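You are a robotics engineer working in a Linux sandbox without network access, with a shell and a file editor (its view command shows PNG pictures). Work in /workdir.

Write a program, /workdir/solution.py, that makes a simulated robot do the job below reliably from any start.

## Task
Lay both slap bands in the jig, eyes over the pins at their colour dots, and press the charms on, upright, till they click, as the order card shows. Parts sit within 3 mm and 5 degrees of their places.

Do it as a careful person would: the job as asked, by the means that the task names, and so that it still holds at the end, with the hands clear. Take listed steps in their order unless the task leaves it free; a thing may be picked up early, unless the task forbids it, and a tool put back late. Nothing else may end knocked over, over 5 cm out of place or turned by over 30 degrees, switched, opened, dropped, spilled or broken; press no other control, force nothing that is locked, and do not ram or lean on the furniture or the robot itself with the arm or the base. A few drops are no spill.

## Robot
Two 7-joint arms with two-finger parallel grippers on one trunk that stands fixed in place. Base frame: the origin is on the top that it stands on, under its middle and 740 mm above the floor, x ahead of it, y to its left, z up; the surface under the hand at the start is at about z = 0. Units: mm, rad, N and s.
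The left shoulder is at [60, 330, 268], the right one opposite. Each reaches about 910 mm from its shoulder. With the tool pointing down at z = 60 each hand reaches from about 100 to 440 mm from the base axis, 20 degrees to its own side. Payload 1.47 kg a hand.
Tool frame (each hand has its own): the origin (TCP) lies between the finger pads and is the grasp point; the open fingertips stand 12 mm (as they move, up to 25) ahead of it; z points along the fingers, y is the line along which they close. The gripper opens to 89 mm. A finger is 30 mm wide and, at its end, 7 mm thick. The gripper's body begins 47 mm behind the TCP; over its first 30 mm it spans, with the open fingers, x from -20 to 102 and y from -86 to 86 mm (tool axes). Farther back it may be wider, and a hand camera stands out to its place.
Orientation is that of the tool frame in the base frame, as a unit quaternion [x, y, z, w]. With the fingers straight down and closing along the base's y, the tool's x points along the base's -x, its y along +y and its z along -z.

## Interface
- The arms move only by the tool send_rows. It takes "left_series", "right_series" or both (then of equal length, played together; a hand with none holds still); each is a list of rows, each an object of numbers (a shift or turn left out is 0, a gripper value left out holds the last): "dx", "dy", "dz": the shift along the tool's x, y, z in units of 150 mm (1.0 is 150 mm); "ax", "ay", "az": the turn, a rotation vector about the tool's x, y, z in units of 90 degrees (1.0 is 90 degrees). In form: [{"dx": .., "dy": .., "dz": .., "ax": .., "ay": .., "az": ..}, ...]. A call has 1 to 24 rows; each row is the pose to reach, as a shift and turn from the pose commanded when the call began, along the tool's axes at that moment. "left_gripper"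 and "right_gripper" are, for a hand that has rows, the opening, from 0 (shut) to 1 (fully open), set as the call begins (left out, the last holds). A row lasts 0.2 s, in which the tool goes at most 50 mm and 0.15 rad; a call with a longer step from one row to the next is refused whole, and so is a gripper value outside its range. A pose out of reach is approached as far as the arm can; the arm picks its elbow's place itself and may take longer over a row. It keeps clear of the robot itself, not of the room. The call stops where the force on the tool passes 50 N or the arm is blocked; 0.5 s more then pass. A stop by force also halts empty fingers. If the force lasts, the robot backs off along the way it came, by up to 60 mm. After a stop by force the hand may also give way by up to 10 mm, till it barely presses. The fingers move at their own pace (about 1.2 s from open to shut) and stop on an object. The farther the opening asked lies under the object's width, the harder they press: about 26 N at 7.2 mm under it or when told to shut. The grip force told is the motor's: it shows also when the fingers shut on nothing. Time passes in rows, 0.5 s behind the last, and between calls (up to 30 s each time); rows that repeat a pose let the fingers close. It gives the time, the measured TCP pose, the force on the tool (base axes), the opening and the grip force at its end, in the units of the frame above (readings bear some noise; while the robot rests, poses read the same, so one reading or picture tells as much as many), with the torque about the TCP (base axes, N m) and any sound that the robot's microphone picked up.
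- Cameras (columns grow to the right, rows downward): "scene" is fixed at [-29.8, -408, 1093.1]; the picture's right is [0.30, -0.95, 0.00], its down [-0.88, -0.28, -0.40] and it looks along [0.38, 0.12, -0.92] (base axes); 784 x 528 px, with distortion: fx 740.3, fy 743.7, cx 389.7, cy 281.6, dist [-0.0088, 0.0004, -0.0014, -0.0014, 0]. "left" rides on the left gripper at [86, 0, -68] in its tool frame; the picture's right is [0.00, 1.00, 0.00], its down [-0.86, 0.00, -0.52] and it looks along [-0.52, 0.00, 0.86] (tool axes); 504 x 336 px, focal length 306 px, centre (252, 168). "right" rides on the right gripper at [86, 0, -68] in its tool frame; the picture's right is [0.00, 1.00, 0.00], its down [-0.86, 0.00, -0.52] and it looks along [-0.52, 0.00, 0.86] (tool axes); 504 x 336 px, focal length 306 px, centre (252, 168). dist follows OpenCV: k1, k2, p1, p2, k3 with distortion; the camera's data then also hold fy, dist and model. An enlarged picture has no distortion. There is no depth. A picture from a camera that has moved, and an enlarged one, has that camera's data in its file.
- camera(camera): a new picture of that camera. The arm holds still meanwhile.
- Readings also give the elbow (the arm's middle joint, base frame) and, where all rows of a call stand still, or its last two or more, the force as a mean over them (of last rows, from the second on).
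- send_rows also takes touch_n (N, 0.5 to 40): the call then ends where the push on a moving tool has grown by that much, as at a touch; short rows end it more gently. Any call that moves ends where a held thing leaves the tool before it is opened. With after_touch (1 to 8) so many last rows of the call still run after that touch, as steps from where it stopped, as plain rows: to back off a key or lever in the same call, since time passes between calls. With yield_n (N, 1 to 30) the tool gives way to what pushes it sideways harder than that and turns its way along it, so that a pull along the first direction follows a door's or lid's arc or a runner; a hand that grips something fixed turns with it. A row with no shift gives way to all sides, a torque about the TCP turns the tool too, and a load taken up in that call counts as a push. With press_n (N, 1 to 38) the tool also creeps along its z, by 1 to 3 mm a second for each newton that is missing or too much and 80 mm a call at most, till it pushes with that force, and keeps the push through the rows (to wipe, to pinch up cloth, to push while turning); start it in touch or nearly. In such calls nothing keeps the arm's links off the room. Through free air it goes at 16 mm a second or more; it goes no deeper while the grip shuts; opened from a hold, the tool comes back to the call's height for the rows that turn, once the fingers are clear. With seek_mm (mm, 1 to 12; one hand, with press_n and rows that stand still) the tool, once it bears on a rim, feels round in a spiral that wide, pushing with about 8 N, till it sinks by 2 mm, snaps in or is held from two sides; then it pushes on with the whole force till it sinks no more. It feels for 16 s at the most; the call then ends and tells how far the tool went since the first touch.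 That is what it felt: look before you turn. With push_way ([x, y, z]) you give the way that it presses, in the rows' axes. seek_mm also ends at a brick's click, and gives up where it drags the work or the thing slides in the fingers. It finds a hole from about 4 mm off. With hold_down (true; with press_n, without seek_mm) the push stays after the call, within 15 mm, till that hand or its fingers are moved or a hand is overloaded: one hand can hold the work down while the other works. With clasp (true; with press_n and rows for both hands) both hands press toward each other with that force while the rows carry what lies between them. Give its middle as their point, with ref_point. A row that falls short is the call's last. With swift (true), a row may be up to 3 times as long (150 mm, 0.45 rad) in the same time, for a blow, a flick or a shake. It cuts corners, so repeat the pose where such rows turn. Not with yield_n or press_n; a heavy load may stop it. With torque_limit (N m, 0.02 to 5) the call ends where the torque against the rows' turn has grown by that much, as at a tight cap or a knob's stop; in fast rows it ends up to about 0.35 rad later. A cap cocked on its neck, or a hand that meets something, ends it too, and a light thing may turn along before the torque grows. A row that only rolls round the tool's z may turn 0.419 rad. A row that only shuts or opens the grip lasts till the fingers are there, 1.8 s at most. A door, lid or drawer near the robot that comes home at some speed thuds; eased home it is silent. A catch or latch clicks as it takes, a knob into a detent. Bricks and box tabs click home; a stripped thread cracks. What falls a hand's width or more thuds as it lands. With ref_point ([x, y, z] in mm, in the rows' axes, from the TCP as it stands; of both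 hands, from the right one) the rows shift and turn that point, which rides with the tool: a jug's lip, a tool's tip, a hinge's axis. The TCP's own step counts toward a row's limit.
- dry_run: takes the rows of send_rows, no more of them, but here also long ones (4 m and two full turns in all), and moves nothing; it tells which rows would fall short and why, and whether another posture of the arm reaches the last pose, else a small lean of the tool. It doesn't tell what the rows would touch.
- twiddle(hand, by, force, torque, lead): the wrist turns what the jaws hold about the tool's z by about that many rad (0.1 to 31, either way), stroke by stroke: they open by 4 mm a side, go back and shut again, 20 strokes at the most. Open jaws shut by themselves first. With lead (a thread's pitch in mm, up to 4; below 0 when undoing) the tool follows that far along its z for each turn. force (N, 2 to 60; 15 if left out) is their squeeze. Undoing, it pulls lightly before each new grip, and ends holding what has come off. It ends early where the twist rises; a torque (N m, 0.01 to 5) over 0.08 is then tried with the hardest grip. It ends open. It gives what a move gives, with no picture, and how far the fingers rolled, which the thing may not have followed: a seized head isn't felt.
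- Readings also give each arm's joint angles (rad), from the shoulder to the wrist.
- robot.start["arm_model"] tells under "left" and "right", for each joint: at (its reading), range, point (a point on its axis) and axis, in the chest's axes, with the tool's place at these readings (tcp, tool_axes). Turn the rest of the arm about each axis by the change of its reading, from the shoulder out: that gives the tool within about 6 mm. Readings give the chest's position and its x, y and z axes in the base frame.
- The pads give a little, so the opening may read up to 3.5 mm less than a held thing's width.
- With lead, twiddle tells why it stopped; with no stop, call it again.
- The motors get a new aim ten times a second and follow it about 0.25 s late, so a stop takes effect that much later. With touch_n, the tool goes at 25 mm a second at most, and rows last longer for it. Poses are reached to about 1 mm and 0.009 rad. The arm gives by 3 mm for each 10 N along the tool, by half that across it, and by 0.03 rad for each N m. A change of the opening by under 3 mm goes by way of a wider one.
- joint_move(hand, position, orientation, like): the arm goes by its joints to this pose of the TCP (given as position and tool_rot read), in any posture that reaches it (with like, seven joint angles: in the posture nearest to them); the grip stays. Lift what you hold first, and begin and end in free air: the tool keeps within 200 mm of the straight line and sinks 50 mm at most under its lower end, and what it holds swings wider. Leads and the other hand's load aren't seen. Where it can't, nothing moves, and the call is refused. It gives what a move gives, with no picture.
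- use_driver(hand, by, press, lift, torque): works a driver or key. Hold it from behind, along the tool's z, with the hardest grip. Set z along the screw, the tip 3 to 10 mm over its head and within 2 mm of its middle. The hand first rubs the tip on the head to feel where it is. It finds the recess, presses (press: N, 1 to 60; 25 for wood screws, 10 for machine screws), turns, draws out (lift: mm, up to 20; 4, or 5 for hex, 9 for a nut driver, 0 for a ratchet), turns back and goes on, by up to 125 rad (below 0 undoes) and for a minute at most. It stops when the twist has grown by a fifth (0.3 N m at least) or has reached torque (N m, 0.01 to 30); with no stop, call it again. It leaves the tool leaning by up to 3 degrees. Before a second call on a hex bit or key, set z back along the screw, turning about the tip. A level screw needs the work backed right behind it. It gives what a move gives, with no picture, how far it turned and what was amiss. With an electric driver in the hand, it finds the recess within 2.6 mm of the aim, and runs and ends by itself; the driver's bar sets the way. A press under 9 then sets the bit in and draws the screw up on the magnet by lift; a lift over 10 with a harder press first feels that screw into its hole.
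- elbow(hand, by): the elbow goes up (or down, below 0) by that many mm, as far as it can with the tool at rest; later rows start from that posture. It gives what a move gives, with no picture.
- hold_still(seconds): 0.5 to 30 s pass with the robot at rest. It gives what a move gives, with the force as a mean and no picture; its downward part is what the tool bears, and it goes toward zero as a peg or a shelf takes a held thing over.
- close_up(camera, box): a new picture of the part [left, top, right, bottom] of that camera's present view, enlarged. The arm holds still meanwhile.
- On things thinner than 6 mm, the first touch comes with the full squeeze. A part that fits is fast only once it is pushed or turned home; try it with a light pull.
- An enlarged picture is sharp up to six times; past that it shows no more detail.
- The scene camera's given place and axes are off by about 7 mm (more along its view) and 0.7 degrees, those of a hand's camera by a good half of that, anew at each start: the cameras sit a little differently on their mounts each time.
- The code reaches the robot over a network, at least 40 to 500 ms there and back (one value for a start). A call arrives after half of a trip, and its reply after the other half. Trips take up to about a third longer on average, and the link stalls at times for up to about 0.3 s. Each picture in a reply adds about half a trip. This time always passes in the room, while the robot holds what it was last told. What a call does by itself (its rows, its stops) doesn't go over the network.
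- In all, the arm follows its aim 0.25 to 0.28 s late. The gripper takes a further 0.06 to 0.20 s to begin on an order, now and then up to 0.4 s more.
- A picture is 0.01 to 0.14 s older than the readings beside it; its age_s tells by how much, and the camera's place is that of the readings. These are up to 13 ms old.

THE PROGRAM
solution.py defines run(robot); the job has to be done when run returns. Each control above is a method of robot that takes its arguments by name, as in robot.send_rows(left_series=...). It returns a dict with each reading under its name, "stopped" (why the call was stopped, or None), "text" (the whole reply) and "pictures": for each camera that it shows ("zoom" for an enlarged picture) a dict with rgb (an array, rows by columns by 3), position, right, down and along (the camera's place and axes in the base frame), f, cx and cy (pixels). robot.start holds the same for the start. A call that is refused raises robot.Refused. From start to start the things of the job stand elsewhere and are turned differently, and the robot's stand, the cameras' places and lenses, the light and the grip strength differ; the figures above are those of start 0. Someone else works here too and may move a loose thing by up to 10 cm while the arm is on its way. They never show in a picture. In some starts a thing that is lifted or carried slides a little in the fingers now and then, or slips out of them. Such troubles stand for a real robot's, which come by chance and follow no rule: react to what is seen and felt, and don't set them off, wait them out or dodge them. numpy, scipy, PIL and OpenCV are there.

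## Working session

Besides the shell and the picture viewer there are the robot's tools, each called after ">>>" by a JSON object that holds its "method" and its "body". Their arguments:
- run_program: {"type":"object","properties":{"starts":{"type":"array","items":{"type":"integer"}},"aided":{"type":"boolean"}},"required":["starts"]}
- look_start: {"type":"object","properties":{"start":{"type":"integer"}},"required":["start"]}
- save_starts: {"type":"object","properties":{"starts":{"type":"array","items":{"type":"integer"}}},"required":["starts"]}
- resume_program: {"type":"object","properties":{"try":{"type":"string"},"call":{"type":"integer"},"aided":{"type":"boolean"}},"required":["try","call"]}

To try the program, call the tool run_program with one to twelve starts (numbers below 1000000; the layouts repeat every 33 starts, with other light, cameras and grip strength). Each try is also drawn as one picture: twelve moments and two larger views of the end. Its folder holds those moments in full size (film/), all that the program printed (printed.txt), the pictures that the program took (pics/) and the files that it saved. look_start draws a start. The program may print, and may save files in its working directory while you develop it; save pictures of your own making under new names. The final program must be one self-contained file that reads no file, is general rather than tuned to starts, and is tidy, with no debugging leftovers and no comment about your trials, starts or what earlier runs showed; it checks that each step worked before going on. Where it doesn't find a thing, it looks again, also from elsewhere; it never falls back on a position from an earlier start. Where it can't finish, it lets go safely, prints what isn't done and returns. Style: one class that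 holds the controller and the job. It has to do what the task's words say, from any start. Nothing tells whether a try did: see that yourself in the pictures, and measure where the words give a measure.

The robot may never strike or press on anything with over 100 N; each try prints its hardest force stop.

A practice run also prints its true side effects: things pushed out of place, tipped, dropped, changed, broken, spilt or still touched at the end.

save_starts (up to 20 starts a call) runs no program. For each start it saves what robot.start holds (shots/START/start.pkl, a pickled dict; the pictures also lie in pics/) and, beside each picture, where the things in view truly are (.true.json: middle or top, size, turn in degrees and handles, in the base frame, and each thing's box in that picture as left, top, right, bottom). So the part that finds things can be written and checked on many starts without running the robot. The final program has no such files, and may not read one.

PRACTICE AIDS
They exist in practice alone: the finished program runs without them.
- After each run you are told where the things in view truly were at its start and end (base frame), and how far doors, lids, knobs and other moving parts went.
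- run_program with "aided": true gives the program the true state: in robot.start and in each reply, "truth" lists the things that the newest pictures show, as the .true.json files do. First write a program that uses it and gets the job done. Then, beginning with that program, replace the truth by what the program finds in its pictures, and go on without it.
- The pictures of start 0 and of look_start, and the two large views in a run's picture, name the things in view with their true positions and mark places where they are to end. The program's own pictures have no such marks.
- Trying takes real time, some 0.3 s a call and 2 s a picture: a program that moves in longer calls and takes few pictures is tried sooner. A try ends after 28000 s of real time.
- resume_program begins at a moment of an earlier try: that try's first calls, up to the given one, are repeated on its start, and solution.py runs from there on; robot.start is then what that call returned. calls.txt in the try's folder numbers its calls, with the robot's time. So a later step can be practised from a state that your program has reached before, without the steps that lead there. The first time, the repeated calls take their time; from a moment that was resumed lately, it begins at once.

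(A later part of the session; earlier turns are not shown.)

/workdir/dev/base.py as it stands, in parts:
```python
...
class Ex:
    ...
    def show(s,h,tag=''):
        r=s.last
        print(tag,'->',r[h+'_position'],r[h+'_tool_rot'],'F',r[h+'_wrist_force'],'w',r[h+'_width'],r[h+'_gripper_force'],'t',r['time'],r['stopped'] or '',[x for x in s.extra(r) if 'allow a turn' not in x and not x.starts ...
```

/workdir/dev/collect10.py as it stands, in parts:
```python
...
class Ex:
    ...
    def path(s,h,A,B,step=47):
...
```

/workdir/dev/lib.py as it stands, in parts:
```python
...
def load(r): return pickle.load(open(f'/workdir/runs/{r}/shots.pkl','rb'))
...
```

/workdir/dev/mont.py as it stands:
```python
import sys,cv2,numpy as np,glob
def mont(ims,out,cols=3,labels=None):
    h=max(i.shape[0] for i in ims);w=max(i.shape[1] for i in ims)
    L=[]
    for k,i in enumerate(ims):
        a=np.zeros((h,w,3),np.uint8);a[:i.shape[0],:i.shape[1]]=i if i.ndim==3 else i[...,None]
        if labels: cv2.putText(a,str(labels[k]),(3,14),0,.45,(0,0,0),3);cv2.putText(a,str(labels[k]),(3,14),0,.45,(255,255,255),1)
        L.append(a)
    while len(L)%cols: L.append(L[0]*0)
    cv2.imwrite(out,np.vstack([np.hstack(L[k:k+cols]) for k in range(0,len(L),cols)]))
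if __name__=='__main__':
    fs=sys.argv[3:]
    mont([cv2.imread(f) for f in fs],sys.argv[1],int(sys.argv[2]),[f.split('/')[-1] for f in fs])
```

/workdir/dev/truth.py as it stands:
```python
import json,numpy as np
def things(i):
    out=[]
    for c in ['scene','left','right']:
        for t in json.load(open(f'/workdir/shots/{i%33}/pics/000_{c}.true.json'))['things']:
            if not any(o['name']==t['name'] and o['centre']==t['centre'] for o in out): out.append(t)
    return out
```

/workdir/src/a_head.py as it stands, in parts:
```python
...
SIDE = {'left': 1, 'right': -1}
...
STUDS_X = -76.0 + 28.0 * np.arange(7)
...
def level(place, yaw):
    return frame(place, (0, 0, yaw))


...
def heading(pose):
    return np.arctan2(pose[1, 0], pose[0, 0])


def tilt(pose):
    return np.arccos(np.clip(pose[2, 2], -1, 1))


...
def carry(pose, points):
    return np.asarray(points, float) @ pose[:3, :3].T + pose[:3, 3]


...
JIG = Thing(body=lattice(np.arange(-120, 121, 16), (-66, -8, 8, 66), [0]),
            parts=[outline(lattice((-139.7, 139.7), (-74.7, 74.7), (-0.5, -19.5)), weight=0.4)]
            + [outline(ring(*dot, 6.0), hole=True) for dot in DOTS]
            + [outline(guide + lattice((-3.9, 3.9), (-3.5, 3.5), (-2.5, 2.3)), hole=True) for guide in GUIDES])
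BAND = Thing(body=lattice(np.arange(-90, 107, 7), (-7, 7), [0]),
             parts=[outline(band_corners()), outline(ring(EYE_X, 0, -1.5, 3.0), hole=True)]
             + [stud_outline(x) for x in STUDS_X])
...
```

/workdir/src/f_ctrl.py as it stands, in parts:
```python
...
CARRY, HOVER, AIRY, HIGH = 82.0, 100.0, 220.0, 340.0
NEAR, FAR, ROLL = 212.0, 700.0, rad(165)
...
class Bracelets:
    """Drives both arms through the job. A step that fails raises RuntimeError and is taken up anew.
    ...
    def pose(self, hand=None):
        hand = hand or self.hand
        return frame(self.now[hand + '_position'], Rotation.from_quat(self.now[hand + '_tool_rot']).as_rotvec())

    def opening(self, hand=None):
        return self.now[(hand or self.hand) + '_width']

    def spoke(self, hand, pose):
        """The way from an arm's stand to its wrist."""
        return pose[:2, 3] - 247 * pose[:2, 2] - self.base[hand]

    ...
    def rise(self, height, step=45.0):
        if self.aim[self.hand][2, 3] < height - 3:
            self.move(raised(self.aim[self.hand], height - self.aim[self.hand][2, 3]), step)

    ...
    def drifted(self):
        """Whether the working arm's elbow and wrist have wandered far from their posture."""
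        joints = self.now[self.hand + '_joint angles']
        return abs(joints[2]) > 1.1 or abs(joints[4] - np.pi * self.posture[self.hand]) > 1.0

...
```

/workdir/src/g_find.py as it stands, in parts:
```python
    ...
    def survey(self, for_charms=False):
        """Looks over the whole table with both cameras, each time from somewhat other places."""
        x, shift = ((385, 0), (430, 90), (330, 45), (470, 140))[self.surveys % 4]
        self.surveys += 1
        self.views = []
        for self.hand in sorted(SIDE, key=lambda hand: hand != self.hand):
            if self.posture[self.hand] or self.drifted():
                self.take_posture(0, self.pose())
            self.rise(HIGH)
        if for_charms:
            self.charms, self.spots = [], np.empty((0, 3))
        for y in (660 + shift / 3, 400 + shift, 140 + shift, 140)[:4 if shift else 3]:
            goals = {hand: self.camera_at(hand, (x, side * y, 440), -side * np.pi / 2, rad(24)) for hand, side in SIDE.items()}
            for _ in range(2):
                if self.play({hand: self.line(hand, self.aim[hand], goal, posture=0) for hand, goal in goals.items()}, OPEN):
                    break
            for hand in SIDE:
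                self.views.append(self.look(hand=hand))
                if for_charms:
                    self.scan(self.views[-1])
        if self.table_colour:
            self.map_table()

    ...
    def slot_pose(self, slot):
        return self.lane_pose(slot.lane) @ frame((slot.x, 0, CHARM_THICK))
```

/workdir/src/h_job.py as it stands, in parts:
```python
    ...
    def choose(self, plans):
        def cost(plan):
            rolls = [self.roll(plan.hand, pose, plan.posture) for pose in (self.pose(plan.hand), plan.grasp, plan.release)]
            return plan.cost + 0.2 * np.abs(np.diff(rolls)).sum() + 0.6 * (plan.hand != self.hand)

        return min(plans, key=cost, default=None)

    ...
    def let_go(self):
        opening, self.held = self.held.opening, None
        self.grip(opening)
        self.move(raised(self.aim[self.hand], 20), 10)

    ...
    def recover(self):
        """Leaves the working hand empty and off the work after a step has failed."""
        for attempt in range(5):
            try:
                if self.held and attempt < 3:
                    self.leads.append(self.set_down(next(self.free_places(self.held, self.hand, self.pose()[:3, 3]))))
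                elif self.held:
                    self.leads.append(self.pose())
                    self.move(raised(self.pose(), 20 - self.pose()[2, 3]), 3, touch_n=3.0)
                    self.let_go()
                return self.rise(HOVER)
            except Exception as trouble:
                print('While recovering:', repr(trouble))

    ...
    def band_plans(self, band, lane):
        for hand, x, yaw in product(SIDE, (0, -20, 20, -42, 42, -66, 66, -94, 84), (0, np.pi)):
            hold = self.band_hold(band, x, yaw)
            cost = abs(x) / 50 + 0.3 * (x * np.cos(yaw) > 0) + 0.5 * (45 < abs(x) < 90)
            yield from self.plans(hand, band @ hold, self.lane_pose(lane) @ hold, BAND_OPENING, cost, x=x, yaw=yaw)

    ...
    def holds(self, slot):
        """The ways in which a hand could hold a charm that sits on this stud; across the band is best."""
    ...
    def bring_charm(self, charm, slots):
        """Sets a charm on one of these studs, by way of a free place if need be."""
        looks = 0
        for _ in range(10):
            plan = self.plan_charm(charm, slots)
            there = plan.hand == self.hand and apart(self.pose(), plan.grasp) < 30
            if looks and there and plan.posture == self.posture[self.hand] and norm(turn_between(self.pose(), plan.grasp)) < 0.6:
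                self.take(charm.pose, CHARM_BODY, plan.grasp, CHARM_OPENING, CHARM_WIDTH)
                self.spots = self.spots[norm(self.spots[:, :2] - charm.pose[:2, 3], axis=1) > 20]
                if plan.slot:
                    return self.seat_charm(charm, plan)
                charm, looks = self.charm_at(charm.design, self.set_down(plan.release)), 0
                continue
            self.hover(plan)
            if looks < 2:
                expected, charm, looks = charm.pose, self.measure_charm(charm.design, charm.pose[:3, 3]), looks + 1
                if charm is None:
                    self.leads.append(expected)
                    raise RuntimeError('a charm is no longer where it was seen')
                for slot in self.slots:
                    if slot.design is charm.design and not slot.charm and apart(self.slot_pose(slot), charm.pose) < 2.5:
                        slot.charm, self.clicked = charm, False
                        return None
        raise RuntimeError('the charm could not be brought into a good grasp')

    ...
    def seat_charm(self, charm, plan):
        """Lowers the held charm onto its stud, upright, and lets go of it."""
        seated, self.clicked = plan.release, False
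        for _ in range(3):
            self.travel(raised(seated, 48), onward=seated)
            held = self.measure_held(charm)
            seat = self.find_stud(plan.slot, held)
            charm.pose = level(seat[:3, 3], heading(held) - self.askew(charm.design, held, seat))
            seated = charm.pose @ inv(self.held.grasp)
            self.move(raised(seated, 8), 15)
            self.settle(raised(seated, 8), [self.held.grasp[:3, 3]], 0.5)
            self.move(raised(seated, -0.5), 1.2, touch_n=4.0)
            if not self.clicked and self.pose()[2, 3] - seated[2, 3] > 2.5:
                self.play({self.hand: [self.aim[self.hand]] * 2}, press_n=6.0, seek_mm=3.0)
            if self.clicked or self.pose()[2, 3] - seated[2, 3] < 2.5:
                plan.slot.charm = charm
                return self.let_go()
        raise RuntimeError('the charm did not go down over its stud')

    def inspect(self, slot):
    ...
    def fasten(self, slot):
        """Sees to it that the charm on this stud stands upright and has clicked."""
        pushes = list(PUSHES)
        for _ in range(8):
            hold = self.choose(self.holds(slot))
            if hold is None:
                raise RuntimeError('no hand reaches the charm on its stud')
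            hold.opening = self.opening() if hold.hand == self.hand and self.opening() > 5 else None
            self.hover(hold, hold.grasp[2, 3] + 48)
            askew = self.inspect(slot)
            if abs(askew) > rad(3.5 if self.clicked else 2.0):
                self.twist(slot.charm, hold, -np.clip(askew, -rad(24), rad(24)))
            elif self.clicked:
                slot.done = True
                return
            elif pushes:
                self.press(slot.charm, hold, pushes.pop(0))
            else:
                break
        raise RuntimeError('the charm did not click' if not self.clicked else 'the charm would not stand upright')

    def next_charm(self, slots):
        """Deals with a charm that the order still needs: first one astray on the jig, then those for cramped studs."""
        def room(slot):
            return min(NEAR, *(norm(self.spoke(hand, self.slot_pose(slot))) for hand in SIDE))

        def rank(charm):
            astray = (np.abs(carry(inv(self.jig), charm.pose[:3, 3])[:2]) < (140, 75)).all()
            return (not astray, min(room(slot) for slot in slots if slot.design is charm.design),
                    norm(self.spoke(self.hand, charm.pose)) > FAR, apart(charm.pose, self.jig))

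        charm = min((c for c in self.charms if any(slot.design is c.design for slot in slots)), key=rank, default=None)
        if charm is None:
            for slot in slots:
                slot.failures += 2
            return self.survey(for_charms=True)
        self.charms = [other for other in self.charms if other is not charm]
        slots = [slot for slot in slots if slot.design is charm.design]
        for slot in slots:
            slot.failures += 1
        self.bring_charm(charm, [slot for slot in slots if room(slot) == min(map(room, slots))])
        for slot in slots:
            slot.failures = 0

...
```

```bash
cd /workdir; python3 - <<'E'
import re
def sub(f,a,b):
    s=open(f).read(); assert s.count(a)==1,(f,a,s.count(a)); open(f,'w').write(s.replace(a,b))
sub('src/h_job.py',"""            hold.opening = self.opening() if hold.hand == self.hand and self.opening() > 5 else None
""","")
sub('src/h_job.py',"""            for slot in slots:
                slot.failures += 2
            return self.survey(for_charms=True)
""","""            self.survey(for_charms=True)
            for slot in slots:
                slot.failures += 2 * all(other.design is not slot.design for other in self.charms)
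            return
""")
sub('src/g_find.py',"""        for self.hand in sorted(SIDE, key=lambda hand: hand != self.hand):
            if self.posture[self.hand] or self.drifted():
""","""        for hand in sorted(SIDE, key=lambda hand: hand != self.hand):
            self.hand = hand
            if self.posture[hand] or self.drifted():
""")
sub('src/h_job.py',"""                if plan.slot:
                    return self.seat_charm(charm, plan)
""","""                if plan.slot:
                    self.seat_charm(charm, plan)
                    return
""")
sub('src/h_job.py',"""                        slot.charm, self.clicked = charm, False
                        return None
""","""                        slot.charm, self.clicked = charm, False
                        return
""")
sub('src/h_job.py',"""                plan.slot.charm = charm
                return self.let_go()
""","""                plan.slot.charm = charm
                self.let_go()
                return
""")
sub('src/h_job.py',"""                return self.rise(HOVER)
""","""                self.rise(HOVER)
                return
""")
E
cat > dev/tail.py <<'E'


# ---- development recorder ----
import pickle as _pk, sys as _sys, time as _time, traceback as _tb
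def _six(T): return ' '.join(f'{v:.1f}' for v in [*T[:3,3]])+f' y{np.degrees(heading(T)):.2f} t{np.degrees(min(tilt(T),np.pi-tilt(T))):.1f}'
_SKIP=('play','move','look','run','step','_step','call','go','try_routes','<genexpr>','<listcomp>','fit','fit_band','_wrapped')
def _who(n=2): return '/'.join([f.name for f in _tb.extract_stack()[:-1] if f.name not in _SKIP][-n:])
class _Rec:
    def __init__(s,robot):
        s.r=robot;s.start=robot.start;s.Refused=robot.Refused;s.f=open('rec.pkl','wb');s.n=0;s.t0=_time.time();_pk.dump(('start',{},dict(robot.start)),s.f)
    def __getattr__(s,name):
        def call(**k):
            s.n+=1;st=_who()
            try: r=getattr(s.r,name)(**k)
            except s.Refused as x:
                print(f'#{s.n} {name} REFUSED {st} {x}');_pk.dump((name,k,str(x)),s.f);raise
            _pk.dump((name,k,{a:b for a,b in dict(r).items() if a!='pictures' or name=='close_up'}),s.f);s.f.flush()
            ex=[l[:260] for l in r['text'].split('\n') if l and not l.startswith(('time','left_','right_','chest','head')) and 'allow a turn' not in l]
            if name=='send_rows':
                o={a:b for a,b in k.items() if 'series' not in a}
                print(f"#{s.n} t{r['time']} {st} "+' '.join(f"{h[0].upper()}{len(k[h+'_series'])} {r[h+'_position']} F{r[h+'_wrist_force']} w{r[h+'_width']}" for h in SIDE if h+'_series' in k),{a.split('_')[-1] if 'grip' in a else a:round(b,2) for a,b in o.items()} or '',ex or '')
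            elif name=='joint_move':
                print(f"#{s.n} t{r['time']} JOINT {_who(3)} {k['hand']} like{np.round(k['like'],1).tolist()} got{np.round(r[k['hand']+'_joint angles'],1).tolist()}",ex or '')
            elif name=='dry_run':
                if 'short' in r['text']: print(f'#{s.n} dry {st}',ex)
            else: print(f"#{s.n} pic {st} {k.get('camera')} {k.get('box')}")
            return r
        return call
_fit,_size=fit,size_up
def fit(views,model,*a,**k):
    r=_fit(views,model,*a,**k);who=_who(1)
    if who not in('fit_charm','size_up','read_design','locate_band','locate_jig','inspect'):
        print(f"   fit {who} {'JIG' if model is JIG else 'BAND' if model is BAND else 'charm'} {_six(r.pose)} d{np.round(carry(inv(a[0]),r.pose[:3,3]),1)} s{r.score:.2f} {np.round(r.agree,1).tolist()}"+(f' seat {_six(r.seat)}' if k.get('calibrate') else ''))
    return r
def _idx(d): return [x is d for x in _job.designs].index(True)
def size_up(view,charm):
    r=_size(view,charm);print(f"   charm {_idx(charm.design)} {_six(r.pose)} s{r.score:.3f} rim{r.rim:.2f} k{r.printed[0,0]:.3f} {np.round(r.printed[:2,3],2)}");return r
def _spy(name,show):
    old=getattr(Bracelets,name)
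    def _wrapped(self,*a,**k):
        t=_time.process_time();r=old(self,*a,**k);print(f'   {name}',show(self,r,*a),f'cpu{_time.process_time()-t:.1f}');return r
    setattr(Bracelets,name,_wrapped)
_slot=lambda s,slot:[x is slot for x in s.slots].index(True)
_spy('inspect',lambda s,r,slot:f'slot{_slot(s,slot)} d{_idx(slot.design)} askew{np.degrees(r):.2f} off{np.round(carry(inv(s.slot_pose(slot)),slot.charm.pose[:3,3])[:2],1)} clicked{s.clicked}')
_spy('plan_charm',lambda s,r,c,slots:f"d{_idx(c.design)} {r.hand} p{r.posture} cost{r.cost:.1f} {'slot%d'%_slot(s,r.slot) if r.slot else 'RELAY'} {_six(r.grasp)} > {_six(r.release)}")
_spy('find_band',lambda s,r,lane:_six(r))
_spy('check_band',lambda s,r,lane:lane.done)
_spy('survey',lambda s,r,*a:sorted(_idx(c.design) for c in s.charms))
_oldstep=Bracelets.step
def _step(self):
    try: return _oldstep(self)
    except RuntimeError: raise
    except Exception:
        print('BUG',_tb.format_exc());raise
Bracelets.step=_step
def run(robot):
    global _job
    out=_sys.stdout;_sys.stdout=open('log.txt','w',buffering=1);t0=_time.time()
    try:
        _job=Bracelets(_Rec(robot));_job.run()
    except Exception:
        print(_tb.format_exc())
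    print('real',round(_time.time()-t0),'sim',_job.now['time'])
    _sys.stdout=out
    L=open('log.txt').read().split('\n');print('\n'.join(l[:110] for l in L[:-3] if l.startswith(('Setback','While')))[-400:]);print('\n'.join(L[-3:]))
E
dev/build.sh; cat dev/mock0.py | head -40; python3 -c "
import sys;sys.path.insert(0,'dev')
from truth import things
for t in things(0): print(t)" | cut -c1-260
```

```text
1681 solution.py
import pickle,json,sys,numpy as np,runpy,os
from scipy.spatial.transform import Rotation as Rot
class R:
    class Refused(Exception): pass
    def __init__(s,i):
        s.start=pickle.load(open(f'/workdir/shots/{i}/start.pkl','rb'));s.start['truth']=json.load(open(f'/workdir/shots/{i}/pics/000_scene.true.json'))['things'];s.now=dict(s.start)
    def send_rows(s,**k):
        s.now=dict(s.now);n=0
        for h in('left','right'):
            if h+'_series' in k:
                V=np.array([[r.get(x,0) for x in('dx','dy','dz','ax','ay','az')] for r in k[h+'_series']]);n=len(V);assert n<=24
                P=np.vstack([np.zeros(3),V[:,:3]*150]);Q=Rot.from_rotvec(np.vstack([np.zeros(3),V[:,3:]*np.pi/2]))
                d=np.linalg.norm(np.diff(P,axis=0),axis=1);w=(Q[:-1].inv()*Q[1:]).as_rotvec()
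                assert d.max()<=50,d
                assert all(np.linalg.norm(x)<=.15 or (dd<1e-6 and np.linalg.norm(x[:2])<1e-6 and abs(x[2])<.419) for x,dd in zip(w,d)),w
                R0=Rot.from_quat(s.now[h+'_tool_rot']);s.now[h+'_position']=list(np.round(s.now[h+'_position']+R0.apply(P[-1]),1));s.now[h+'_tool_rot']=list((R0*Q[-1]).as_quat())
        s.now['time']+=.2*n+.6;return s.now
    def hold_still(s,**k): return s.now
    def dry_run(s,**k): return dict(text='ok')
    def close_up(s,camera,box): return dict(pictures=dict(zoom=s.start['pictures'][camera]),truth=s.start['truth'])
os.chdir('/tmp');runpy.run_path('/workdir/solution.py')['run'](R(int(sys.argv[1])))
{'name': 'band jig', 'centre': [260.0, -245.0, 14.0], 'size': [280.0, 150.0, 28.0], 'yaw': 75.0, 'tilt': 0, 'foot_top_z': [0.0, 28.0], 'box': [271, 282, 462, 402]}
{'name': 'slap band', 'centre': [161.0, 47.0, 18.0], 'size': [230.0, 25.0, 3.0], 'yaw': -62.0, 'tilt': 0, 'foot_top_z': [16.0, 19.0], 'box': [79, 348, 232, 388]}
{'name': 'slap band', 'centre': [219.0, -533.0, 18.0], 'size': [230.0, 25.0, 3.0], 'yaw': -95.0, 'tilt': 0, 'foot_top_z': [16.0, 19.0]}
{'name': 'heart charm', 'centre': [395.0, -645.0, 12.0], 'size': [20.0, 20.0, 10.0], 'yaw': 155.0, 'tilt': 0, 'foot_top_z': [7.0, 17.0], 'box': [628, 358, 643, 373]}
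{'name': 'letter m charm', 'centre': [425.0, 218.0, 5.0], 'size': [20.0, 20.0, 10.0], 'yaw': 164.0, 'tilt': 0, 'foot_top_z': [0.0, 10.0], 'box': [127, 190, 141, 203]}
{'name': 'letter a charm', 'centre': [452.0, -532.0, 5.0], 'size': [20.0, 20.0, 10.0], 'yaw': 85.0, 'tilt': 0, 'foot_top_z': [0.0, 10.0], 'box': [564, 306, 577, 319]}
{'name': 'letter m charm', 'centre': [509.0, 39.0, 5.0], 'size': [20.0, 20.0, 10.0], 'yaw': -138.0, 'tilt': 0, 'foot_top_z': [0.0, 10.0], 'box': [244, 178, 257, 191]}
{'name': 'letter a charm', 'centre': [291.0, -609.0, 10.0], 'size': [20.0, 20.0, 10.0], 'yaw': 85.0, 'tilt': 47, 'foot_top_z': [-2.0, 22.0], 'box': [590, 415, 605, 430]}
{'name': 'letter n charm', 'centre': [469.0, -144.0, 5.0], 'size': [20.0, 20.0, 10.0], 'yaw': -148.0, 'tilt': 0, 'foot_top_z': [0.0, 10.0], 'box': [337, 228, 349, 241]}
{'name': 'heart charm', 'centre': [392.0, -505.0, 12.0], 'size': [20.0, 20.0, 10.0], 'yaw': 10.0, 'tilt': 0, 'foot_top_z': [7.0, 17.0], 'box': [539, 333, 552, 347]}
{'name': 'star charm', 'centre': [308.0, 62.0, 12.0], 'size': [20.0, 20.0, 10.0], 'yaw': 27.0, 'tilt': 0, 'foot_top_z': [7.0, 17.0], 'box': [181, 275, 195, 288]}
{'name': 'letter b charm', 'centre': [267.0, -713.0, 5.0], 'size': [20.0, 20.0, 10.0], 'yaw': -75.0, 'tilt': 0, 'foot_top_z': [0.0, 10.0], 'box': [655, 455, 671, 470]}
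{'name': 'letter r charm', 'centre': [459.0, -58.0, 5.0], 'size': [20.0, 20.0, 10.0], 'yaw': 96.0, 'tilt': 0, 'foot_top_z': [0.0, 10.0], 'box': [286, 218, 299, 231]}
{'name': 'letter a charm', 'centre': [280.0, -535.0, 5.0], 'size': [20.0, 20.0, 10.0], 'yaw': -83.0, 'tilt': 0, 'foot_top_z': [0.0, 10.0], 'box': [539, 408, 553, 423]}
{'name': 'letter v charm', 'centre': [326.0, 102.0, 12.0], 'size': [20.0, 20.0, 10.0], 'yaw': -64.0, 'tilt': 0, 'foot_top_z': [7.0, 17.0], 'box': [164, 258, 177, 272]}
{'name': 'letter o charm', 'centre': [326.0, -498.0, 12.0], 'size': [20.0, 20.0, 10.0], 'yaw': -45.0, 'tilt': 0, 'foot_top_z': [7.0, 17.0], 'box': [523, 372, 538, 385]}
```

```bash
cd /workdir; cat > dev/t_plan.py <<'E'
exec(open('/workdir/dev/lib.py').read())
from truth import things
import time
class R:
    def __init__(s,i): s.start=pickle.load(open(f'/workdir/shots/{i}/start.pkl','rb'))
for i in range(33):
    T=things(i);j=Bracelets(R(i))
    J=[t for t in T if t['name']=='band jig'][0]
    j.jig=level((*J['centre'][:2],20),rad(J['yaw']))
    out=[]
    t0=time.process_time()
    for b in [t for t in T if t['name']=='slap band']:
        B=level((*b['centre'][:2],19),rad(b['yaw']))
        for lane in j.lanes:
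            p=j.choose(j.band_plans(B,lane))
            out.append('NONE' if p is None else f'{p.hand[0]}{p.posture} x{p.x} c{p.cost:.1f}')
    t1=time.process_time()
    D=Thing(folds=1)
    j.slots=[Thing(lane=l,x=x,design=D,charm=None,done=False,failures=0) for l in j.lanes for x in STUDS_X]
    order=sorted(j.slots,key=lambda slot:min(NEAR,*(norm(j.spoke(h,j.slot_pose(slot))) for h in SIDE)))
    n=[]
    for s in order:
        n.append(len(j.holds(s)));s.charm=True
    n2=[len(j.holds(s)) for s in order]
    print(i,out,n,min(n2),f'{t1-t0:.1f} {(time.process_time()-t1)/28:.2f}',sorted(set(t['name'] for t in T if 'charm' not in t['name'])) if i==0 else '')
E
python3 dev/t_plan.py
```

```text
0 ['l0 x0 c0.6', 'l0 x0 c0.0', 'r0 x42 c1.5', 'r0 x0 c0.0'] [7, 7, 7, 28, 28, 28, 4, 62, 28, 28, 28, 28, 28, 4] 1 0.1 0.04 ['band jig', 'slap band']
1 ['l0 x0 c0.0', 'l0 x0 c0.0', 'r1 x20 c1.5', 'r1 x20 c1.5'] [4, 60, 26, 26, 26, 28, 20, 62, 28, 28, 28, 28, 28, 4] 4 0.1 0.05 
2 ['l0 x0 c0.0', 'l0 x0 c0.0', 'r0 x0 c0.0', 'r0 x0 c0.0'] [26, 28, 63, 28, 28, 28, 28, 28, 4, 28, 28, 28, 26, 4] 4 0.1 0.05 
3 ['l0 x0 c0.5', 'l0 x0 c0.5', 'l0 x0 c0.0', 'l0 x0 c0.0'] [1, 28, 4, 59, 26, 26, 26, 26, 19, 26, 9, 9, 13, 16] 1 0.2 0.05 
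4 ['l0 x0 c0.0', 'l0 x0 c0.0', 'r1 x0 c0.8', 'r1 x0 c0.8'] [61, 28, 28, 26, 26, 26, 4, 58, 26, 26, 26, 26, 26, 4] 4 0.1 0.05 
5 ['l0 x0 c0.0', 'l0 x0 c0.0'] [61, 28, 28, 26, 26, 26, 4, 58, 26, 26, 26, 26, 26, 4] 4 0.1 0.05 
6 ['l0 x0 c0.3', 'l0 x0 c0.3'] [4, 59, 26, 26, 26, 26, 26, 4, 26, 21, 23, 23, 23, 16] 4 0.0 0.04 
7 ['l0 x0 c0.0', 'l0 x0 c0.0', 'r1 x-20 c1.2', 'r0 x0 c0.9'] [1, 1, 19, 28, 26, 55, 23, 23, 16, 55, 23, 26, 26, 19] 1 0.1 0.05 
8 ['l1 x0 c0.8', 'l1 x0 c0.8', 'l0 x0 c0.0', 'r0 x0 c0.0'] [1, 28, 4, 59, 26, 26, 28, 28, 20, 58, 23, 26, 26, 19] 1 0.1 0.05 
9 ['l0 x0 c0.1', 'l0 x0 c0.1', 'r0 x0 c0.6', 'r0 x0 c0.6'] [61, 28, 28, 26, 26, 26, 4, 58, 26, 26, 26, 26, 26, 4] 4 0.1 0.05 
10 ['l0 x0 c0.0', 'l0 x0 c0.0', 'r1 x0 c0.9', 'r1 x0 c0.9'] [60, 28, 28, 28, 28, 28, 4, 60, 28, 28, 28, 28, 28, 4] 4 0.1 0.04 
11 ['l0 x0 c0.0', 'l0 x0 c0.0', 'r0 x20 c0.7', 'r0 x0 c0.9'] [4, 26, 26, 60, 26, 26, 26, 26, 16, 2, 59, 26, 26, 19] 2 0.1 0.05 
12 ['l0 x0 c0.0', 'l0 x0 c0.0', 'r0 x20 c0.8', 'r0 x0 c1.0'] [4, 26, 26, 60, 26, 26, 26, 26, 16, 2, 59, 26, 26, 19] 2 0.1 0.05 
13 ['l-1 x0 c0.8', 'l-1 x0 c0.8', 'r0 x0 c0.0', 'r0 x0 c0.0'] [1, 1, 7, 14, 28, 27, 58, 23, 23, 17, 28, 23, 23, 16] 1 0.1 0.05 
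14 ['l0 x0 c0.0', 'l0 x0 c0.0', 'r1 x0 c0.8', 'r1 x0 c0.8'] [1, 1, 7, 19, 26, 27, 58, 23, 23, 17, 60, 26, 26, 19] 1 0.1 0.05 
15 ['l0 x0 c0.0', 'l0 x0 c0.0', 'l0 x0 c0.0', 'l0 x0 c0.0'] [1, 28, 60, 28, 28, 28, 28, 28, 4, 59, 26, 28, 28, 20] 1 0.1 0.05 
16 ['l0 x0 c0.3', 'l0 x0 c0.0', 'l0 x0 c0.0', 'l0 x0 c0.0'] [15, 26, 26, 26, 26, 26, 4, 63, 28, 28, 28, 28, 28, 4] 4 0.1 0.03 
17 ['l1 x0 c0.8', 'l1 x0 c0.8'] [64, 26, 24, 23, 23, 23, 3, 62, 28, 26, 26, 26, 26, 4] 3 0.0 0.03 
18 ['l0 x0 c0.0', 'l0 x0 c0.0', 'r1 x20 c1.2', 'r1 x20 c1.2'] [61, 58, 26, 26, 23, 23, 23, 3, 22, 22, 22, 22, 22, 3] 3 0.1 0.03 
19 ['r0 x42 c1.2', 'l1 x42 c1.8', 'r1 x66 c3.1', 'r1 x66 c3.1'] [59, 26, 28, 28, 28, 28, 4, 61, 28, 28, 28, 28, 28, 4] 4 0.0 0.03 
20 ['r0 x0 c0.3', 'r0 x0 c0.3', 'r1 x0 c0.8', 'r1 x0 c0.8'] [61, 28, 28, 28, 28, 28, 4, 61, 28, 28, 28, 28, 28, 4] 4 0.1 0.04 
21 ['l0 x42 c1.1', 'l0 x42 c1.1', 'r-1 x0 c0.8', 'r-1 x0 c0.8'] [58, 23, 23, 23, 23, 23, 3, 60, 26, 23, 23, 23, 23, 3] 3 0.1 0.03 
22 ['l0 x0 c0.0', 'l0 x0 c0.0', 'r1 x0 c0.8', 'r1 x0 c0.8'] [36, 28, 64, 28, 28, 28, 28, 28, 4, 28, 28, 28, 26, 4] 4 0.1 0.03 
23 ['l0 x0 c0.0', 'l0 x0 c0.0', 'r1 x0 c0.8', 'r1 x0 c0.8'] [4, 26, 26, 60, 26, 26, 26, 26, 16, 2, 59, 26, 26, 19] 2 0.1 0.04 
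24 ['l0 x0 c0.0', 'l0 x0 c0.0', 'r1 x0 c0.8', 'r1 x0 c0.8'] [63, 28, 28, 28, 28, 28, 4, 62, 28, 28, 28, 28, 28, 4] 4 0.1 0.04 
25 ['r0 x0 c0.0', 'r0 x0 c0.0', 'r1 x0 c0.8', 'r1 x0 c0.8'] [4, 28, 61, 28, 28, 28, 20, 61, 28, 28, 28, 28, 28, 4] 4 0.1 0.04 
26 ['l0 x0 c0.6', 'l0 x0 c0.6', 'l0 x0 c0.0', 'l0 x0 c0.0'] [29, 28, 26, 26, 26, 12, 2, 62, 28, 28, 28, 28, 28, 4] 2 0.1 0.04 
27 ['l0 x0 c0.3', 'l0 x0 c0.3', 'r1 x0 c0.8', 'r1 x0 c0.8'] [61, 58, 26, 26, 26, 26, 26, 4, 23, 23, 23, 23, 23, 3] 3 0.1 0.03 
28 ['l0 x0 c0.0', 'l0 x0 c0.2', 'r0 x0 c0.0', 'r0 x0 c0.0'] [4, 30, 28, 28, 28, 28, 20, 59, 26, 26, 26, 26, 26, 4] 4 0.1 0.03 
29 ['l0 x0 c0.0', 'l0 x0 c0.0', 'r0 x0 c0.2', 'r0 x0 c0.2'] [17, 28, 63, 28, 28, 28, 28, 28, 4, 28, 26, 26, 26, 4] 4 0.1 0.03 
30 ['r0 x0 c0.0', 'r0 x0 c0.0', 'r1 x0 c0.8', 'r1 x0 c0.8'] [62, 28, 28, 28, 28, 28, 4, 60, 26, 26, 26, 26, 28, 4] 4 0.1 0.03 
31 ['l0 x-20 c0.7', 'l0 x-20 c0.7'] [52, 28, 28, 28, 28, 26, 2, 62, 28, 28, 28, 28, 28, 4] 2 0.0 0.03 
32 ['l0 x0 c0.0', 'l0 x0 c0.0', 'r1 x0 c0.8', 'r1 x0 c0.8'] [1, 19, 27, 4, 60, 26, 26, 19, 60, 28, 28, 28, 28, 20] 1 0.1 0.03 
```

>>> {"method": "run_program", "body": {"starts": [9,14,19,1]}}

```text
start 9: the program ran to its end; ended at 834 s after 685 calls; force stops 0; side effects: none; picture: runs/016_start9/film.png
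truly, at the start (base frame, mm): band jig middle [303.0, -150.0, 14.0], turned -90.0 degrees; slap band middle [214.0, 166.0, 18.0], turned -87.0 degrees; slap band middle [225.0, -472.0, 18.0], turned -93.0 degrees; heart charm middle [310.0, -581.0, 5.0], turned 81.0 degrees; letter m charm middle [535.0, 252.0, 5.0], turned 144.0 degrees; letter a charm middle [469.0, -535.0, 12.0], turned -1.0 degrees; letter m charm middle [357.0, 207.0, 12.0], turned -130.0 degrees; letter a charm middle [297.0, -496.0, 5.0], turned -110.0 degrees; letter n charm middle [485.0, -62.0, 5.0], turned -70.0 degrees; heart charm middle [492.0, -415.0, 12.0], turned 66.0 degrees; star charm middle [310.0, 141.0, 12.0], turned -87.0 degrees; letter b charm middle [447.0, -600.0, 9.0], turned 40.0 degrees; letter r charm middle [520.0, 77.0, 5.0], turned 46.0 degrees; letter a charm middle [421.0, -471.0, 12.0], turned -57.0 degrees; letter v charm middle [303.0, 208.0, 12.0], turned -64.0 degrees; letter o charm middle [412.0, -420.0, 12.0], turned -35.0 degrees
truly, at the end (base frame, mm): band jig middle [302.0, -152.0, 14.0], turned -89.0 degrees; slap band middle [338.0, -152.0, 22.0], turned -89.0 degrees; slap band middle [265.0, -152.0, 22.0], turned -89.0 degrees; heart charm middle [339.0, -244.0, 28.0], turned -89.0 degrees; letter m charm middle [338.0, -160.0, 28.0], turned -89.0 degrees; letter a charm middle [265.0, -160.0, 28.0], turned -88.0 degrees; letter m charm middle [337.0, -104.0, 28.0], turned -89.0 degrees; letter a charm middle [337.0, -132.0, 28.0], turned -89.0 degrees; letter n charm middle [339.0, -216.0, 28.0], turned -90.0 degrees; heart charm middle [337.0, -76.0, 28.0], turned -89.0 degrees; star charm middle [266.0, -244.0, 28.0], turned -89.0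 degrees; letter b charm middle [264.0, -104.0, 29.0], turned -90.0 degrees; letter r charm middle [265.0, -132.0, 28.0], turned -89.0 degrees; letter a charm middle [338.0, -188.0, 28.0], turned -89.0 degrees; letter v charm middle [266.0, -188.0, 28.0], turned -90.0 degrees; letter o charm middle [266.0, -216.0, 28.0], turned 89.0 degrees
Setback: the band no longer lies right
Setback: the band no longer lies right
Setback: the band no longer lies right
Not done: charm 2 of band 2
real 1316 sim 833.5

start 14: the program ran to its end; ended at 930 s after 810 calls; force stops 0; side effects: none; picture: runs/016_start14/film.png
truly, at the start (base frame, mm): band jig middle [274.0, -243.0, 14.0], turned -171.0 degrees; slap band middle [147.0, -16.0, 18.0], turned -84.0 degrees; slap band middle [119.0, -529.0, 18.0], turned -62.0 degrees; heart charm middle [460.0, -584.0, 5.0], turned -40.0 degrees; letter m charm middle [559.0, 125.0, 5.0], turned 95.0 degrees; letter a charm middle [383.0, -601.0, 12.0], turned -159.0 degrees; letter m charm middle [379.0, 220.0, 12.0], turned -160.0 degrees; letter a charm middle [312.0, -587.0, 12.0], turned -78.0 degrees; letter n charm middle [373.0, -80.0, 5.0], turned -112.0 degrees; heart charm middle [473.0, -539.0, 5.0], turned -77.0 degrees; star charm middle [346.0, 128.0, 12.0], turned -32.0 degrees; letter b charm middle [362.0, -714.0, 5.0], turned -42.0 degrees; letter r charm middle [481.0, 72.0, 5.0], turned -91.0 degrees; letter a charm middle [317.0, -537.0, 12.0], turned -74.0 degrees; letter v charm middle [321.0, 169.0, 12.0], turned 66.0 degrees; letter o charm middle [325.0, -465.0, 12.0], turned 120.0 degrees
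truly, at the end (base frame, mm): band jig middle [273.0, -243.0, 14.0], turned -170.0 degrees; slap band middle [279.0, -277.0, 22.0], turned -170.0 degrees; slap band middle [267.0, -207.0, 22.0], turned -171.0 degrees; heart charm middle [354.0, -265.0, 28.0], turned -171.0 degrees; letter m charm middle [271.0, -279.0, 28.0], turned -171.0 degrees; letter a charm middle [299.0, -274.0, 28.0], turned -171.0 degrees; letter m charm middle [326.0, -270.0, 28.0], turned -170.0 degrees; letter a charm middle [243.0, -283.0, 28.0], turned -170.0 degrees; letter n charm middle [216.0, -288.0, 28.0], turned -171.0 degrees; heart charm middle [188.0, -293.0, 28.0], turned -170.0 degrees; star charm middle [176.0, -222.0, 28.0], turned -27.0 degrees; letter b charm middle [314.0, -199.0, 28.0], turned -171.0 degrees; letter r charm middle [286.0, -204.0, 28.0], turned -170.0 degrees; letter a charm middle [259.0, -209.0, 28.0], turned -171.0 degrees; letter v charm middle [231.0, -213.0, 28.0], turned -170.0 degrees; letter o charm middle [203.0, -218.0, 28.0], turned -170.0 degrees
Setback: the thing is not in the fingers
Setback: the thing is not in the fingers
Setback: no way to the next pose
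Setback: it found no way there; nothing moved
Setback: it found no way there; nothing moved
Setback: it found no way there; nothing moved
Setback: the band no longer lies right
Setback: the band no longer lies right
Setback: the band no longer lies right
Not done: charm 1 of band 1
real 1516 sim 930.2

start 19: the program ran to its end; ended at 756 s after 532 calls; force stops 0; side effects: none; picture: runs/016_start19/film.png
truly, at the start (base frame, mm): band jig middle [307.0, -114.0, 14.0], turned -178.0 degrees; slap band middle [236.0, 296.0, 18.0], turned -85.0 degrees; slap band middle [200.0, -369.0, 18.0], turned -101.0 degrees; heart charm middle [525.0, -443.0, 5.0], turned 136.0 degrees; letter m charm middle [420.0, 426.0, 5.0], turned -152.0 degrees; letter a charm middle [366.0, -422.0, 12.0], turned 6.0 degrees; letter m charm middle [441.0, 329.0, 5.0], turned -23.0 degrees; letter a charm middle [291.0, -423.0, 12.0], turned 50.0 degrees; letter n charm middle [335.0, 28.0, 5.0], turned -39.0 degrees; heart charm middle [395.0, -313.0, 12.0], turned -69.0 degrees; star charm middle [329.0, 239.0, 12.0], turned -44.0 degrees; letter b charm middle [391.0, -554.0, 5.0], turned 93.0 degrees; letter r charm middle [523.0, 244.0, 5.0], turned 5.0 degrees; letter a charm middle [331.0, -351.0, 12.0], turned -81.0 degrees; letter v charm middle [296.0, 323.0, 12.0], turned 174.0 degrees; letter o charm middle [343.0, -300.0, 12.0], turned -58.0 degrees
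truly, at the end (base frame, mm): band jig middle [306.0, -114.0, 14.0], turned -179.0 degrees; slap band middle [307.0, -150.0, 22.0], turned -179.0 degrees; slap band middle [305.0, -79.0, 22.0], turned -179.0 degrees; heart charm middle [525.0, -443.0, 5.0], turned 136.0 degrees; letter m charm middle [420.0, 426.0, 5.0], turned -152.0 degrees; letter a charm middle [366.0, -422.0, 12.0], turned 6.0 degrees; letter m charm middle [441.0, 329.0, 5.0], turned -23.0 degrees; letter a charm middle [271.0, -151.0, 29.0], turned 163.0 degrees; letter n charm middle [243.0, -151.0, 28.0], turned 1.0 degrees; heart charm middle [383.0, -149.0, 28.0], turned -178.0 degrees; star charm middle [329.0, 239.0, 12.0], turned -44.0 degrees; letter b charm middle [391.0, -554.0, 5.0], turned 93.0 degrees; letter r charm middle [523.0, 244.0, 5.0], turned 5.0 degrees; letter a charm middle [297.0, -79.0, 28.0], turned -178.0 degrees; letter v charm middle [296.0, 323.0, 12.0], turned 174.0 degrees; letter o charm middle [241.0, -80.0, 28.0], turned 1.0 degrees
ot subscriptable
Setback: 'NoneType' object is not subscriptable
Setback: 'NoneType' object is not subscriptable
Setback: 'NoneType' object is not subscriptable
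Setback: 'NoneType' object is not subscriptable
Setback: 'NoneType' object is not subscriptable
Setback: 'NoneType' object is not subscriptable
Setback: 'NoneType' object is not subscriptable
Setback: 'NoneType' object is not subscriptable
Not done: charm 2 of band 1, charm 3 of band 1, charm 4 of band 1, charm 5 of band 1, charm 7 of band 1, charm 2 of band 2, charm 3 of band 2, charm 5 of band 2, charm 7 of band 2
real 1088 sim 755.8

start 1: the program ran to its end; ended at 953 s after 660 calls; force stops 0; side effects: none; picture: runs/016_start1/film.png
truly, at the start (base frame, mm): band jig middle [279.0, -133.0, 14.0], turned -173.0 degrees; slap band middle [215.0, 153.0, 18.0], turned -69.0 degrees; slap band middle [182.0, -408.0, 18.0], turned -83.0 degrees; heart charm middle [483.0, -634.0, 5.0], turned 14.0 degrees; letter m charm middle [437.0, 268.0, 5.0], turned -10.0 degrees; letter a charm middle [400.0, -567.0, 12.0], turned 117.0 degrees; letter m charm middle [410.0, 322.0, 5.0], turned -43.0 degrees; letter a charm middle [351.0, -511.0, 12.0], turned -63.0 degrees; letter n charm middle [485.0, 44.0, 5.0], turned 161.0 degrees; heart charm middle [408.0, -406.0, 12.0], turned -74.0 degrees; star charm middle [312.0, 160.0, 12.0], turned -179.0 degrees; letter r charm middle [601.0, 89.0, 5.0], turned 8.0 degrees; letter v charm middle [359.0, 254.0, 12.0], turned -86.0 degrees; letter o charm middle [352.0, -407.0, 12.0], turned -57.0 degrees; star charm middle [307.0, 100.0, 12.0], turned -149.0 degrees; moon charm middle [396.0, -452.0, 12.0], turned -137.0 degrees
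truly, at the end (base frame, mm): band jig middle [282.0, -130.0, 14.0], turned -170.0 degrees; slap band middle [220.0, -102.0, 35.0], turned -171.0 degrees; slap band middle [276.0, -94.0, 22.0], turned -170.0 degrees; heart charm middle [483.0, -634.0, 5.0], turned 14.0 degrees; letter m charm middle [437.0, 268.0, 5.0], turned -10.0 degrees; letter a charm middle [400.0, -567.0, 12.0], turned 117.0 degrees; letter m charm middle [410.0, 322.0, 5.0], turned -43.0 degrees; letter a charm middle [351.0, -511.0, 12.0], turned -63.0 degrees; letter n charm middle [184.0, -107.0, 41.0], turned -171.0 degrees; heart charm middle [157.0, -112.0, 41.0], turned -171.0 degrees; star charm middle [185.0, -110.0, 28.0], turned -170.0 degrees; letter b charm middle [235.0, -608.0, 5.0], turned -163.0 degrees; letter r charm middle [601.0, 89.0, 5.0], turned 8.0 degrees; letter a charm middle [268.0, -95.0, 41.0], turned -171.0 degrees; letter v charm middle [359.0, 254.0, 12.0], turned -86.0 degrees; star charm middle [351.0, -81.0, 28.0], turned -170.0 degrees
wo-dimensional')
Setback: 'NoneType' object is not subscriptable
Setback: 'NoneType' object is not subscriptable
Setback: 'NoneType' object is not subscriptable
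Setback: 'NoneType' object is not subscriptable
Setback: 'NoneType' object is not subscriptable
Setback: 'NoneType' object is not subscriptable
Setback: 'NoneType' object is not subscriptable
Setback: 'NoneType' object is not subscriptable
Not done: band 1, charm 1 of band 1, charm 2 of band 1, charm 3 of band 1, charm 4 of band 1, charm 5 of band 1, charm 2 of band 2, charm 3 of band 2, charm 4 of band 2, charm 5 of band 2
real 1360 sim 952.7
```

```bash
cd /workdir/runs; for s in 9 14 19 1; do echo "== $s"; grep -n -A0 -E "^(Setback|While|BUG)|inspect slot|check_band " 016_start$s/log.txt | cut -c1-110 | head -70; done
```

```text
== 9
95:   check_band True cpu0.4
--
156:   fit check_band BAND 268.2 -150.9 25.2 y-87.78 t1.5 d[-0.6  2.5  2.2] s0.87 [1.0, 0.3, 0.9, 0.9, 1.0, 0.
157:   check_band False cpu0.4
--
211:   check_band True cpu0.3
--
373:   inspect slot5 d3 askew-0.16 off[ 0.5 -0.4] clickedTrue cpu0.5
--
404:   inspect slot7 d4 askew-4.31 off[-0.2  0.3] clickedFalse cpu0.5
--
416:   inspect slot7 d4 askew-0.43 off[-0.4 -0.8] clickedFalse cpu0.7
--
426:   inspect slot7 d4 askew-0.33 off[ 0.1 -0.3] clickedTrue cpu0.4
--
455:   inspect slot13 d4 askew-0.03 off[-0.6 -0.2] clickedFalse cpu0.6
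--
465:   inspect slot13 d4 askew-0.05 off[-0.5 -0.2] clickedTrue cpu0.4
--
498:   inspect slot9 d6 askew0.18 off[ 0.7 -0.3] clickedTrue cpu0.6
--
524:   inspect slot11 d7 askew-0.43 off[-0.   0.3] clickedTrue cpu0.6
--
549:   inspect slot1 d1 askew-0.01 off[-0.3 -0.4] clickedTrue cpu0.5
--
581:   inspect slot3 d1 askew0.24 off[-0.6 -0.2] clickedTrue cpu0.4
--
608:   inspect slot12 d8 askew0.00 off[-0.4 -0.3] clickedTrue cpu0.5
--
635:   inspect slot0 d0 askew-0.13 off[-0.4 -0.1] clickedTrue cpu0.4
--
659:   inspect slot4 d2 askew-0.07 off[-0.6 -0.7] clickedTrue cpu0.4
--
684:   inspect slot2 d2 askew0.22 off[-1.2 -0.7] clickedFalse cpu0.6
--
694:   inspect slot2 d2 askew0.26 off[-0.6 -0.3] clickedTrue cpu0.4
--
719:   inspect slot10 d2 askew1.58 off[-0.1 -0.5] clickedFalse cpu0.4
--
729:   inspect slot10 d2 askew1.57 off[-0.8  0.1] clickedTrue cpu0.4
--
756:   inspect slot6 d0 askew0.05 off[0.5 0.5] clickedTrue cpu0.4
--
800:Setback: the band no longer lies right
--
810:   check_band True cpu0.3
--
815:Setback: the band no longer lies right
--
825:   check_band True cpu0.4
--
830:Setback: the band no longer lies right
--
840:   check_band True cpu0.4
--
851:   check_band True cpu0.3
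--
862:   check_band True cpu0.3
== 14
69:Setback: the thing is not in the fingers
--
117:   check_band True cpu0.4
--
178:   check_band True cpu0.3
--
304:Setback: the thing is not in the fingers
--
361:   inspect slot6 d0 askew-0.17 off[ 0.1 -0.4] clickedTrue cpu0.6
--
371:Setback: no way to the next pose
--
414:   inspect slot13 d4 askew-0.06 off[ 0.3 -0.4] clickedTrue cpu0.4
--
444:   inspect slot5 d3 askew-0.41 off[0.9 0.5] clickedTrue cpu0.6
--
470:   inspect slot12 d8 askew0.00 off[-0.1 -0.4] clickedTrue cpu0.4
--
474:BUG Traceback (most recent call last):
--
511:Setback: it found no way there; nothing moved
--
536:BUG Traceback (most recent call last):
--
570:Setback: it found no way there; nothing moved
--
573:BUG Traceback (most recent call last):
--
607:Setback: it found no way there; nothing moved
--
615:   inspect slot4 d2 askew0.28 off[ 0.2 -0.5] clickedTrue cpu0.6
--
646:   inspect slot11 d7 askew0.83 off[-0.4 -0.4] clickedTrue cpu0.4
--
678:   inspect slot9 d6 askew0.16 off[-1.1 -0.4] clickedTrue cpu0.4
--
712:   inspect slot3 d1 askew-0.31 off[ 1.5 -0.4] clickedTrue cpu0.4
--
738:   inspect slot1 d1 askew0.37 off[0.8 0.4] clickedTrue cpu0.6
--
766:   inspect slot2 d2 askew-0.26 off[ 0.1 -0.1] clickedTrue cpu0.4
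--
792:Setback: the band no longer lies right
--
802:   check_band True cpu0.3
--
807:Setback: the band no longer lies right
--
817:   check_band True cpu0.2
--
822:Setback: the band no longer lies right
--
832:   check_band True cpu0.3
--
858:   inspect slot8 d5 askew-0.03 off[ 0.2 -0.1] clickedTrue cpu0.4
--
1017:   inspect slot7 d4 askew-0.35 off[-0.8 -0.8] clickedFalse cpu0.4
--
1027:   inspect slot7 d4 askew-0.43 off[-0.7 -0.4] clickedTrue cpu0.4
--
1056:   inspect slot10 d2 askew-0.23 off[0.3 0.3] clickedTrue cpu0.6
--
1066:   check_band True cpu0.3
--
1077:   check_band True cpu0.3
== 19
72:Setback: the thing is not in the fingers
--
128:   check_band True cpu0.4
--
178:   check_band True cpu0.4
--
316:   inspect slot5 d3 askew0.01 off[ 0.6 -0.4] clickedTrue cpu0.4
--
342:   inspect slot12 d8 askew0.00 off[-0.  -0.4] clickedTrue cpu0.4
--
369:   inspect slot0 d0 askew0.37 off[0.3 0.5] clickedTrue cpu0.4
--
396:   inspect slot10 d2 askew0.65 off[ 0.9 -0.7] clickedTrue cpu0.6
--
407:Setback: the thing slipped out of the fingers
--
445:   inspect slot7 d4 askew-0.03 off[0.2 0.3] clickedTrue cpu0.5
--
461:Setback: the jig is no longer where it was seen
462:While recovering: LinAlgError('0-dimensional array given. Array must be at least two-dimensional')
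463:While recovering: LinAlgError('0-dimensional array given. Array must be at least two-dimensional')
464:While recovering: LinAlgError('0-dimensional array given. Array must be at least two-dimensional')
--
484:BUG Traceback (most recent call last):
--
505:Setback: 'NoneType' object is not subscriptable
--
519:BUG Traceback (most recent call last):
--
540:Setback: 'NoneType' object is not subscriptable
--
550:BUG Traceback (most recent call last):
--
571:Setback: 'NoneType' object is not subscriptable
--
584:BUG Traceback (most recent call last):
--
605:Setback: 'NoneType' object is not subscriptable
--
618:BUG Traceback (most recent call last):
--
639:Setback: 'NoneType' object is not subscriptable
--
653:BUG Traceback (most recent call last):
--
674:Setback: 'NoneType' object is not subscriptable
--
684:BUG Traceback (most recent call last):
--
705:Setback: 'NoneType' object is not subscriptable
--
718:BUG Traceback (most recent call last):
--
739:Setback: 'NoneType' object is not subscriptable
--
752:BUG Traceback (most recent call last):
--
773:Setback: 'NoneType' object is not subscriptable
--
787:BUG Traceback (most recent call last):
--
808:Setback: 'NoneType' object is not subscriptable
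--
818:BUG Traceback (most recent call last):
--
839:Setback: 'NoneType' object is not subscriptable
== 1
90:   check_band True cpu0.3
--
153:   check_band True cpu0.4
--
316:   inspect slot6 d0 askew0.12 off[ 1.  -0.2] clickedTrue cpu0.4
--
345:   inspect slot7 d4 askew0.13 off[0.8 0.6] clickedTrue cpu0.6
--
373:   inspect slot5 d3 askew-0.06 off[ 0.1 -0.5] clickedFalse cpu0.5
--
383:   inspect slot5 d3 askew0.18 off[-0.2 -0.2] clickedTrue cpu0.5
--
420:   inspect slot12 d8 askew0.00 off[ 0.  -0.4] clickedTrue cpu0.4
--
446:   inspect slot13 d4 askew-0.06 off[-0.4  0.3] clickedTrue cpu0.4
--
477:Setback: the band no longer lies right
--
487:   fit check_band BAND 287.8 -162.7 23.6 y-169.33 t0.6 d[-0.7 -1.3  0.6] s0.35 [0.7, 0.0, 0.2, 0.4, 0.0, 0
488:   check_band False cpu0.3
--
501:Setback: the thing is not in the fingers
--
513:Setback: the thing is not in the fingers
--
547:   fit check_band BAND 286.9 -164.0 23.7 y-170.07 t0.3 d[ 0.4 -0.1  0.7] s0.40 [0.9, 0.7, 0.3, 0.2, 0.0, 0
548:   check_band False cpu0.3
--
564:   fit check_band BAND 286.8 -164.0 23.7 y-170.18 t0.3 d[ 0.8 -0.2  0.7] s0.42 [0.9, 0.7, 0.3, 0.2, 0.0, 0
565:   check_band False cpu0.4
--
582:   fit check_band BAND 286.9 -164.0 23.6 y-170.14 t1.0 d[ 0.4 -0.1  0.6] s0.45 [0.9, 0.8, 0.3, 0.2, 0.0, 0
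583:   check_band False cpu0.4
--
603:   fit check_band BAND 286.9 -164.0 23.9 y-170.11 t0.3 d[ 0.5 -0.1  0.9] s0.46 [0.9, 0.8, 0.5, 0.2, 0.0, 0
604:   check_band False cpu0.4
--
619:   fit check_band BAND 286.7 -164.0 23.5 y-170.19 t0.5 d[ 0.4 -0.   0.5] s0.46 [0.9, 0.8, 0.5, 0.2, 0.0, 0
620:   check_band False cpu0.4
--
634:   fit check_band BAND 287.0 -164.0 23.8 y-170.12 t0.1 d[ 0.3 -0.2  0.8] s0.47 [0.9, 0.9, 0.5, 0.2, 0.0, 0
635:   check_band False cpu0.4
--
668:Setback: the jig is no longer where it was seen
669:While recovering: LinAlgError('0-dimensional array given. Array must be at least two-dimensional')
670:While recovering: LinAlgError('0-dimensional array given. Array must be at least two-dimensional')
671:While recovering: LinAlgError('0-dimensional array given. Array must be at least two-dimensional')
--
693:BUG Traceback (most recent call last):
--
714:Setback: 'NoneType' object is not subscriptable
--
728:BUG Traceback (most recent call last):
--
749:Setback: 'NoneType' object is not subscriptable
--
759:BUG Traceback (most recent call last):
--
780:Setback: 'NoneType' object is not subscriptable
--
793:BUG Traceback (most recent call last):
--
814:Setback: 'NoneType' object is not subscriptable
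--
827:BUG Traceback (most recent call last):
--
848:Setback: 'NoneType' object is not subscriptable
--
862:BUG Traceback (most recent call last):
--
```

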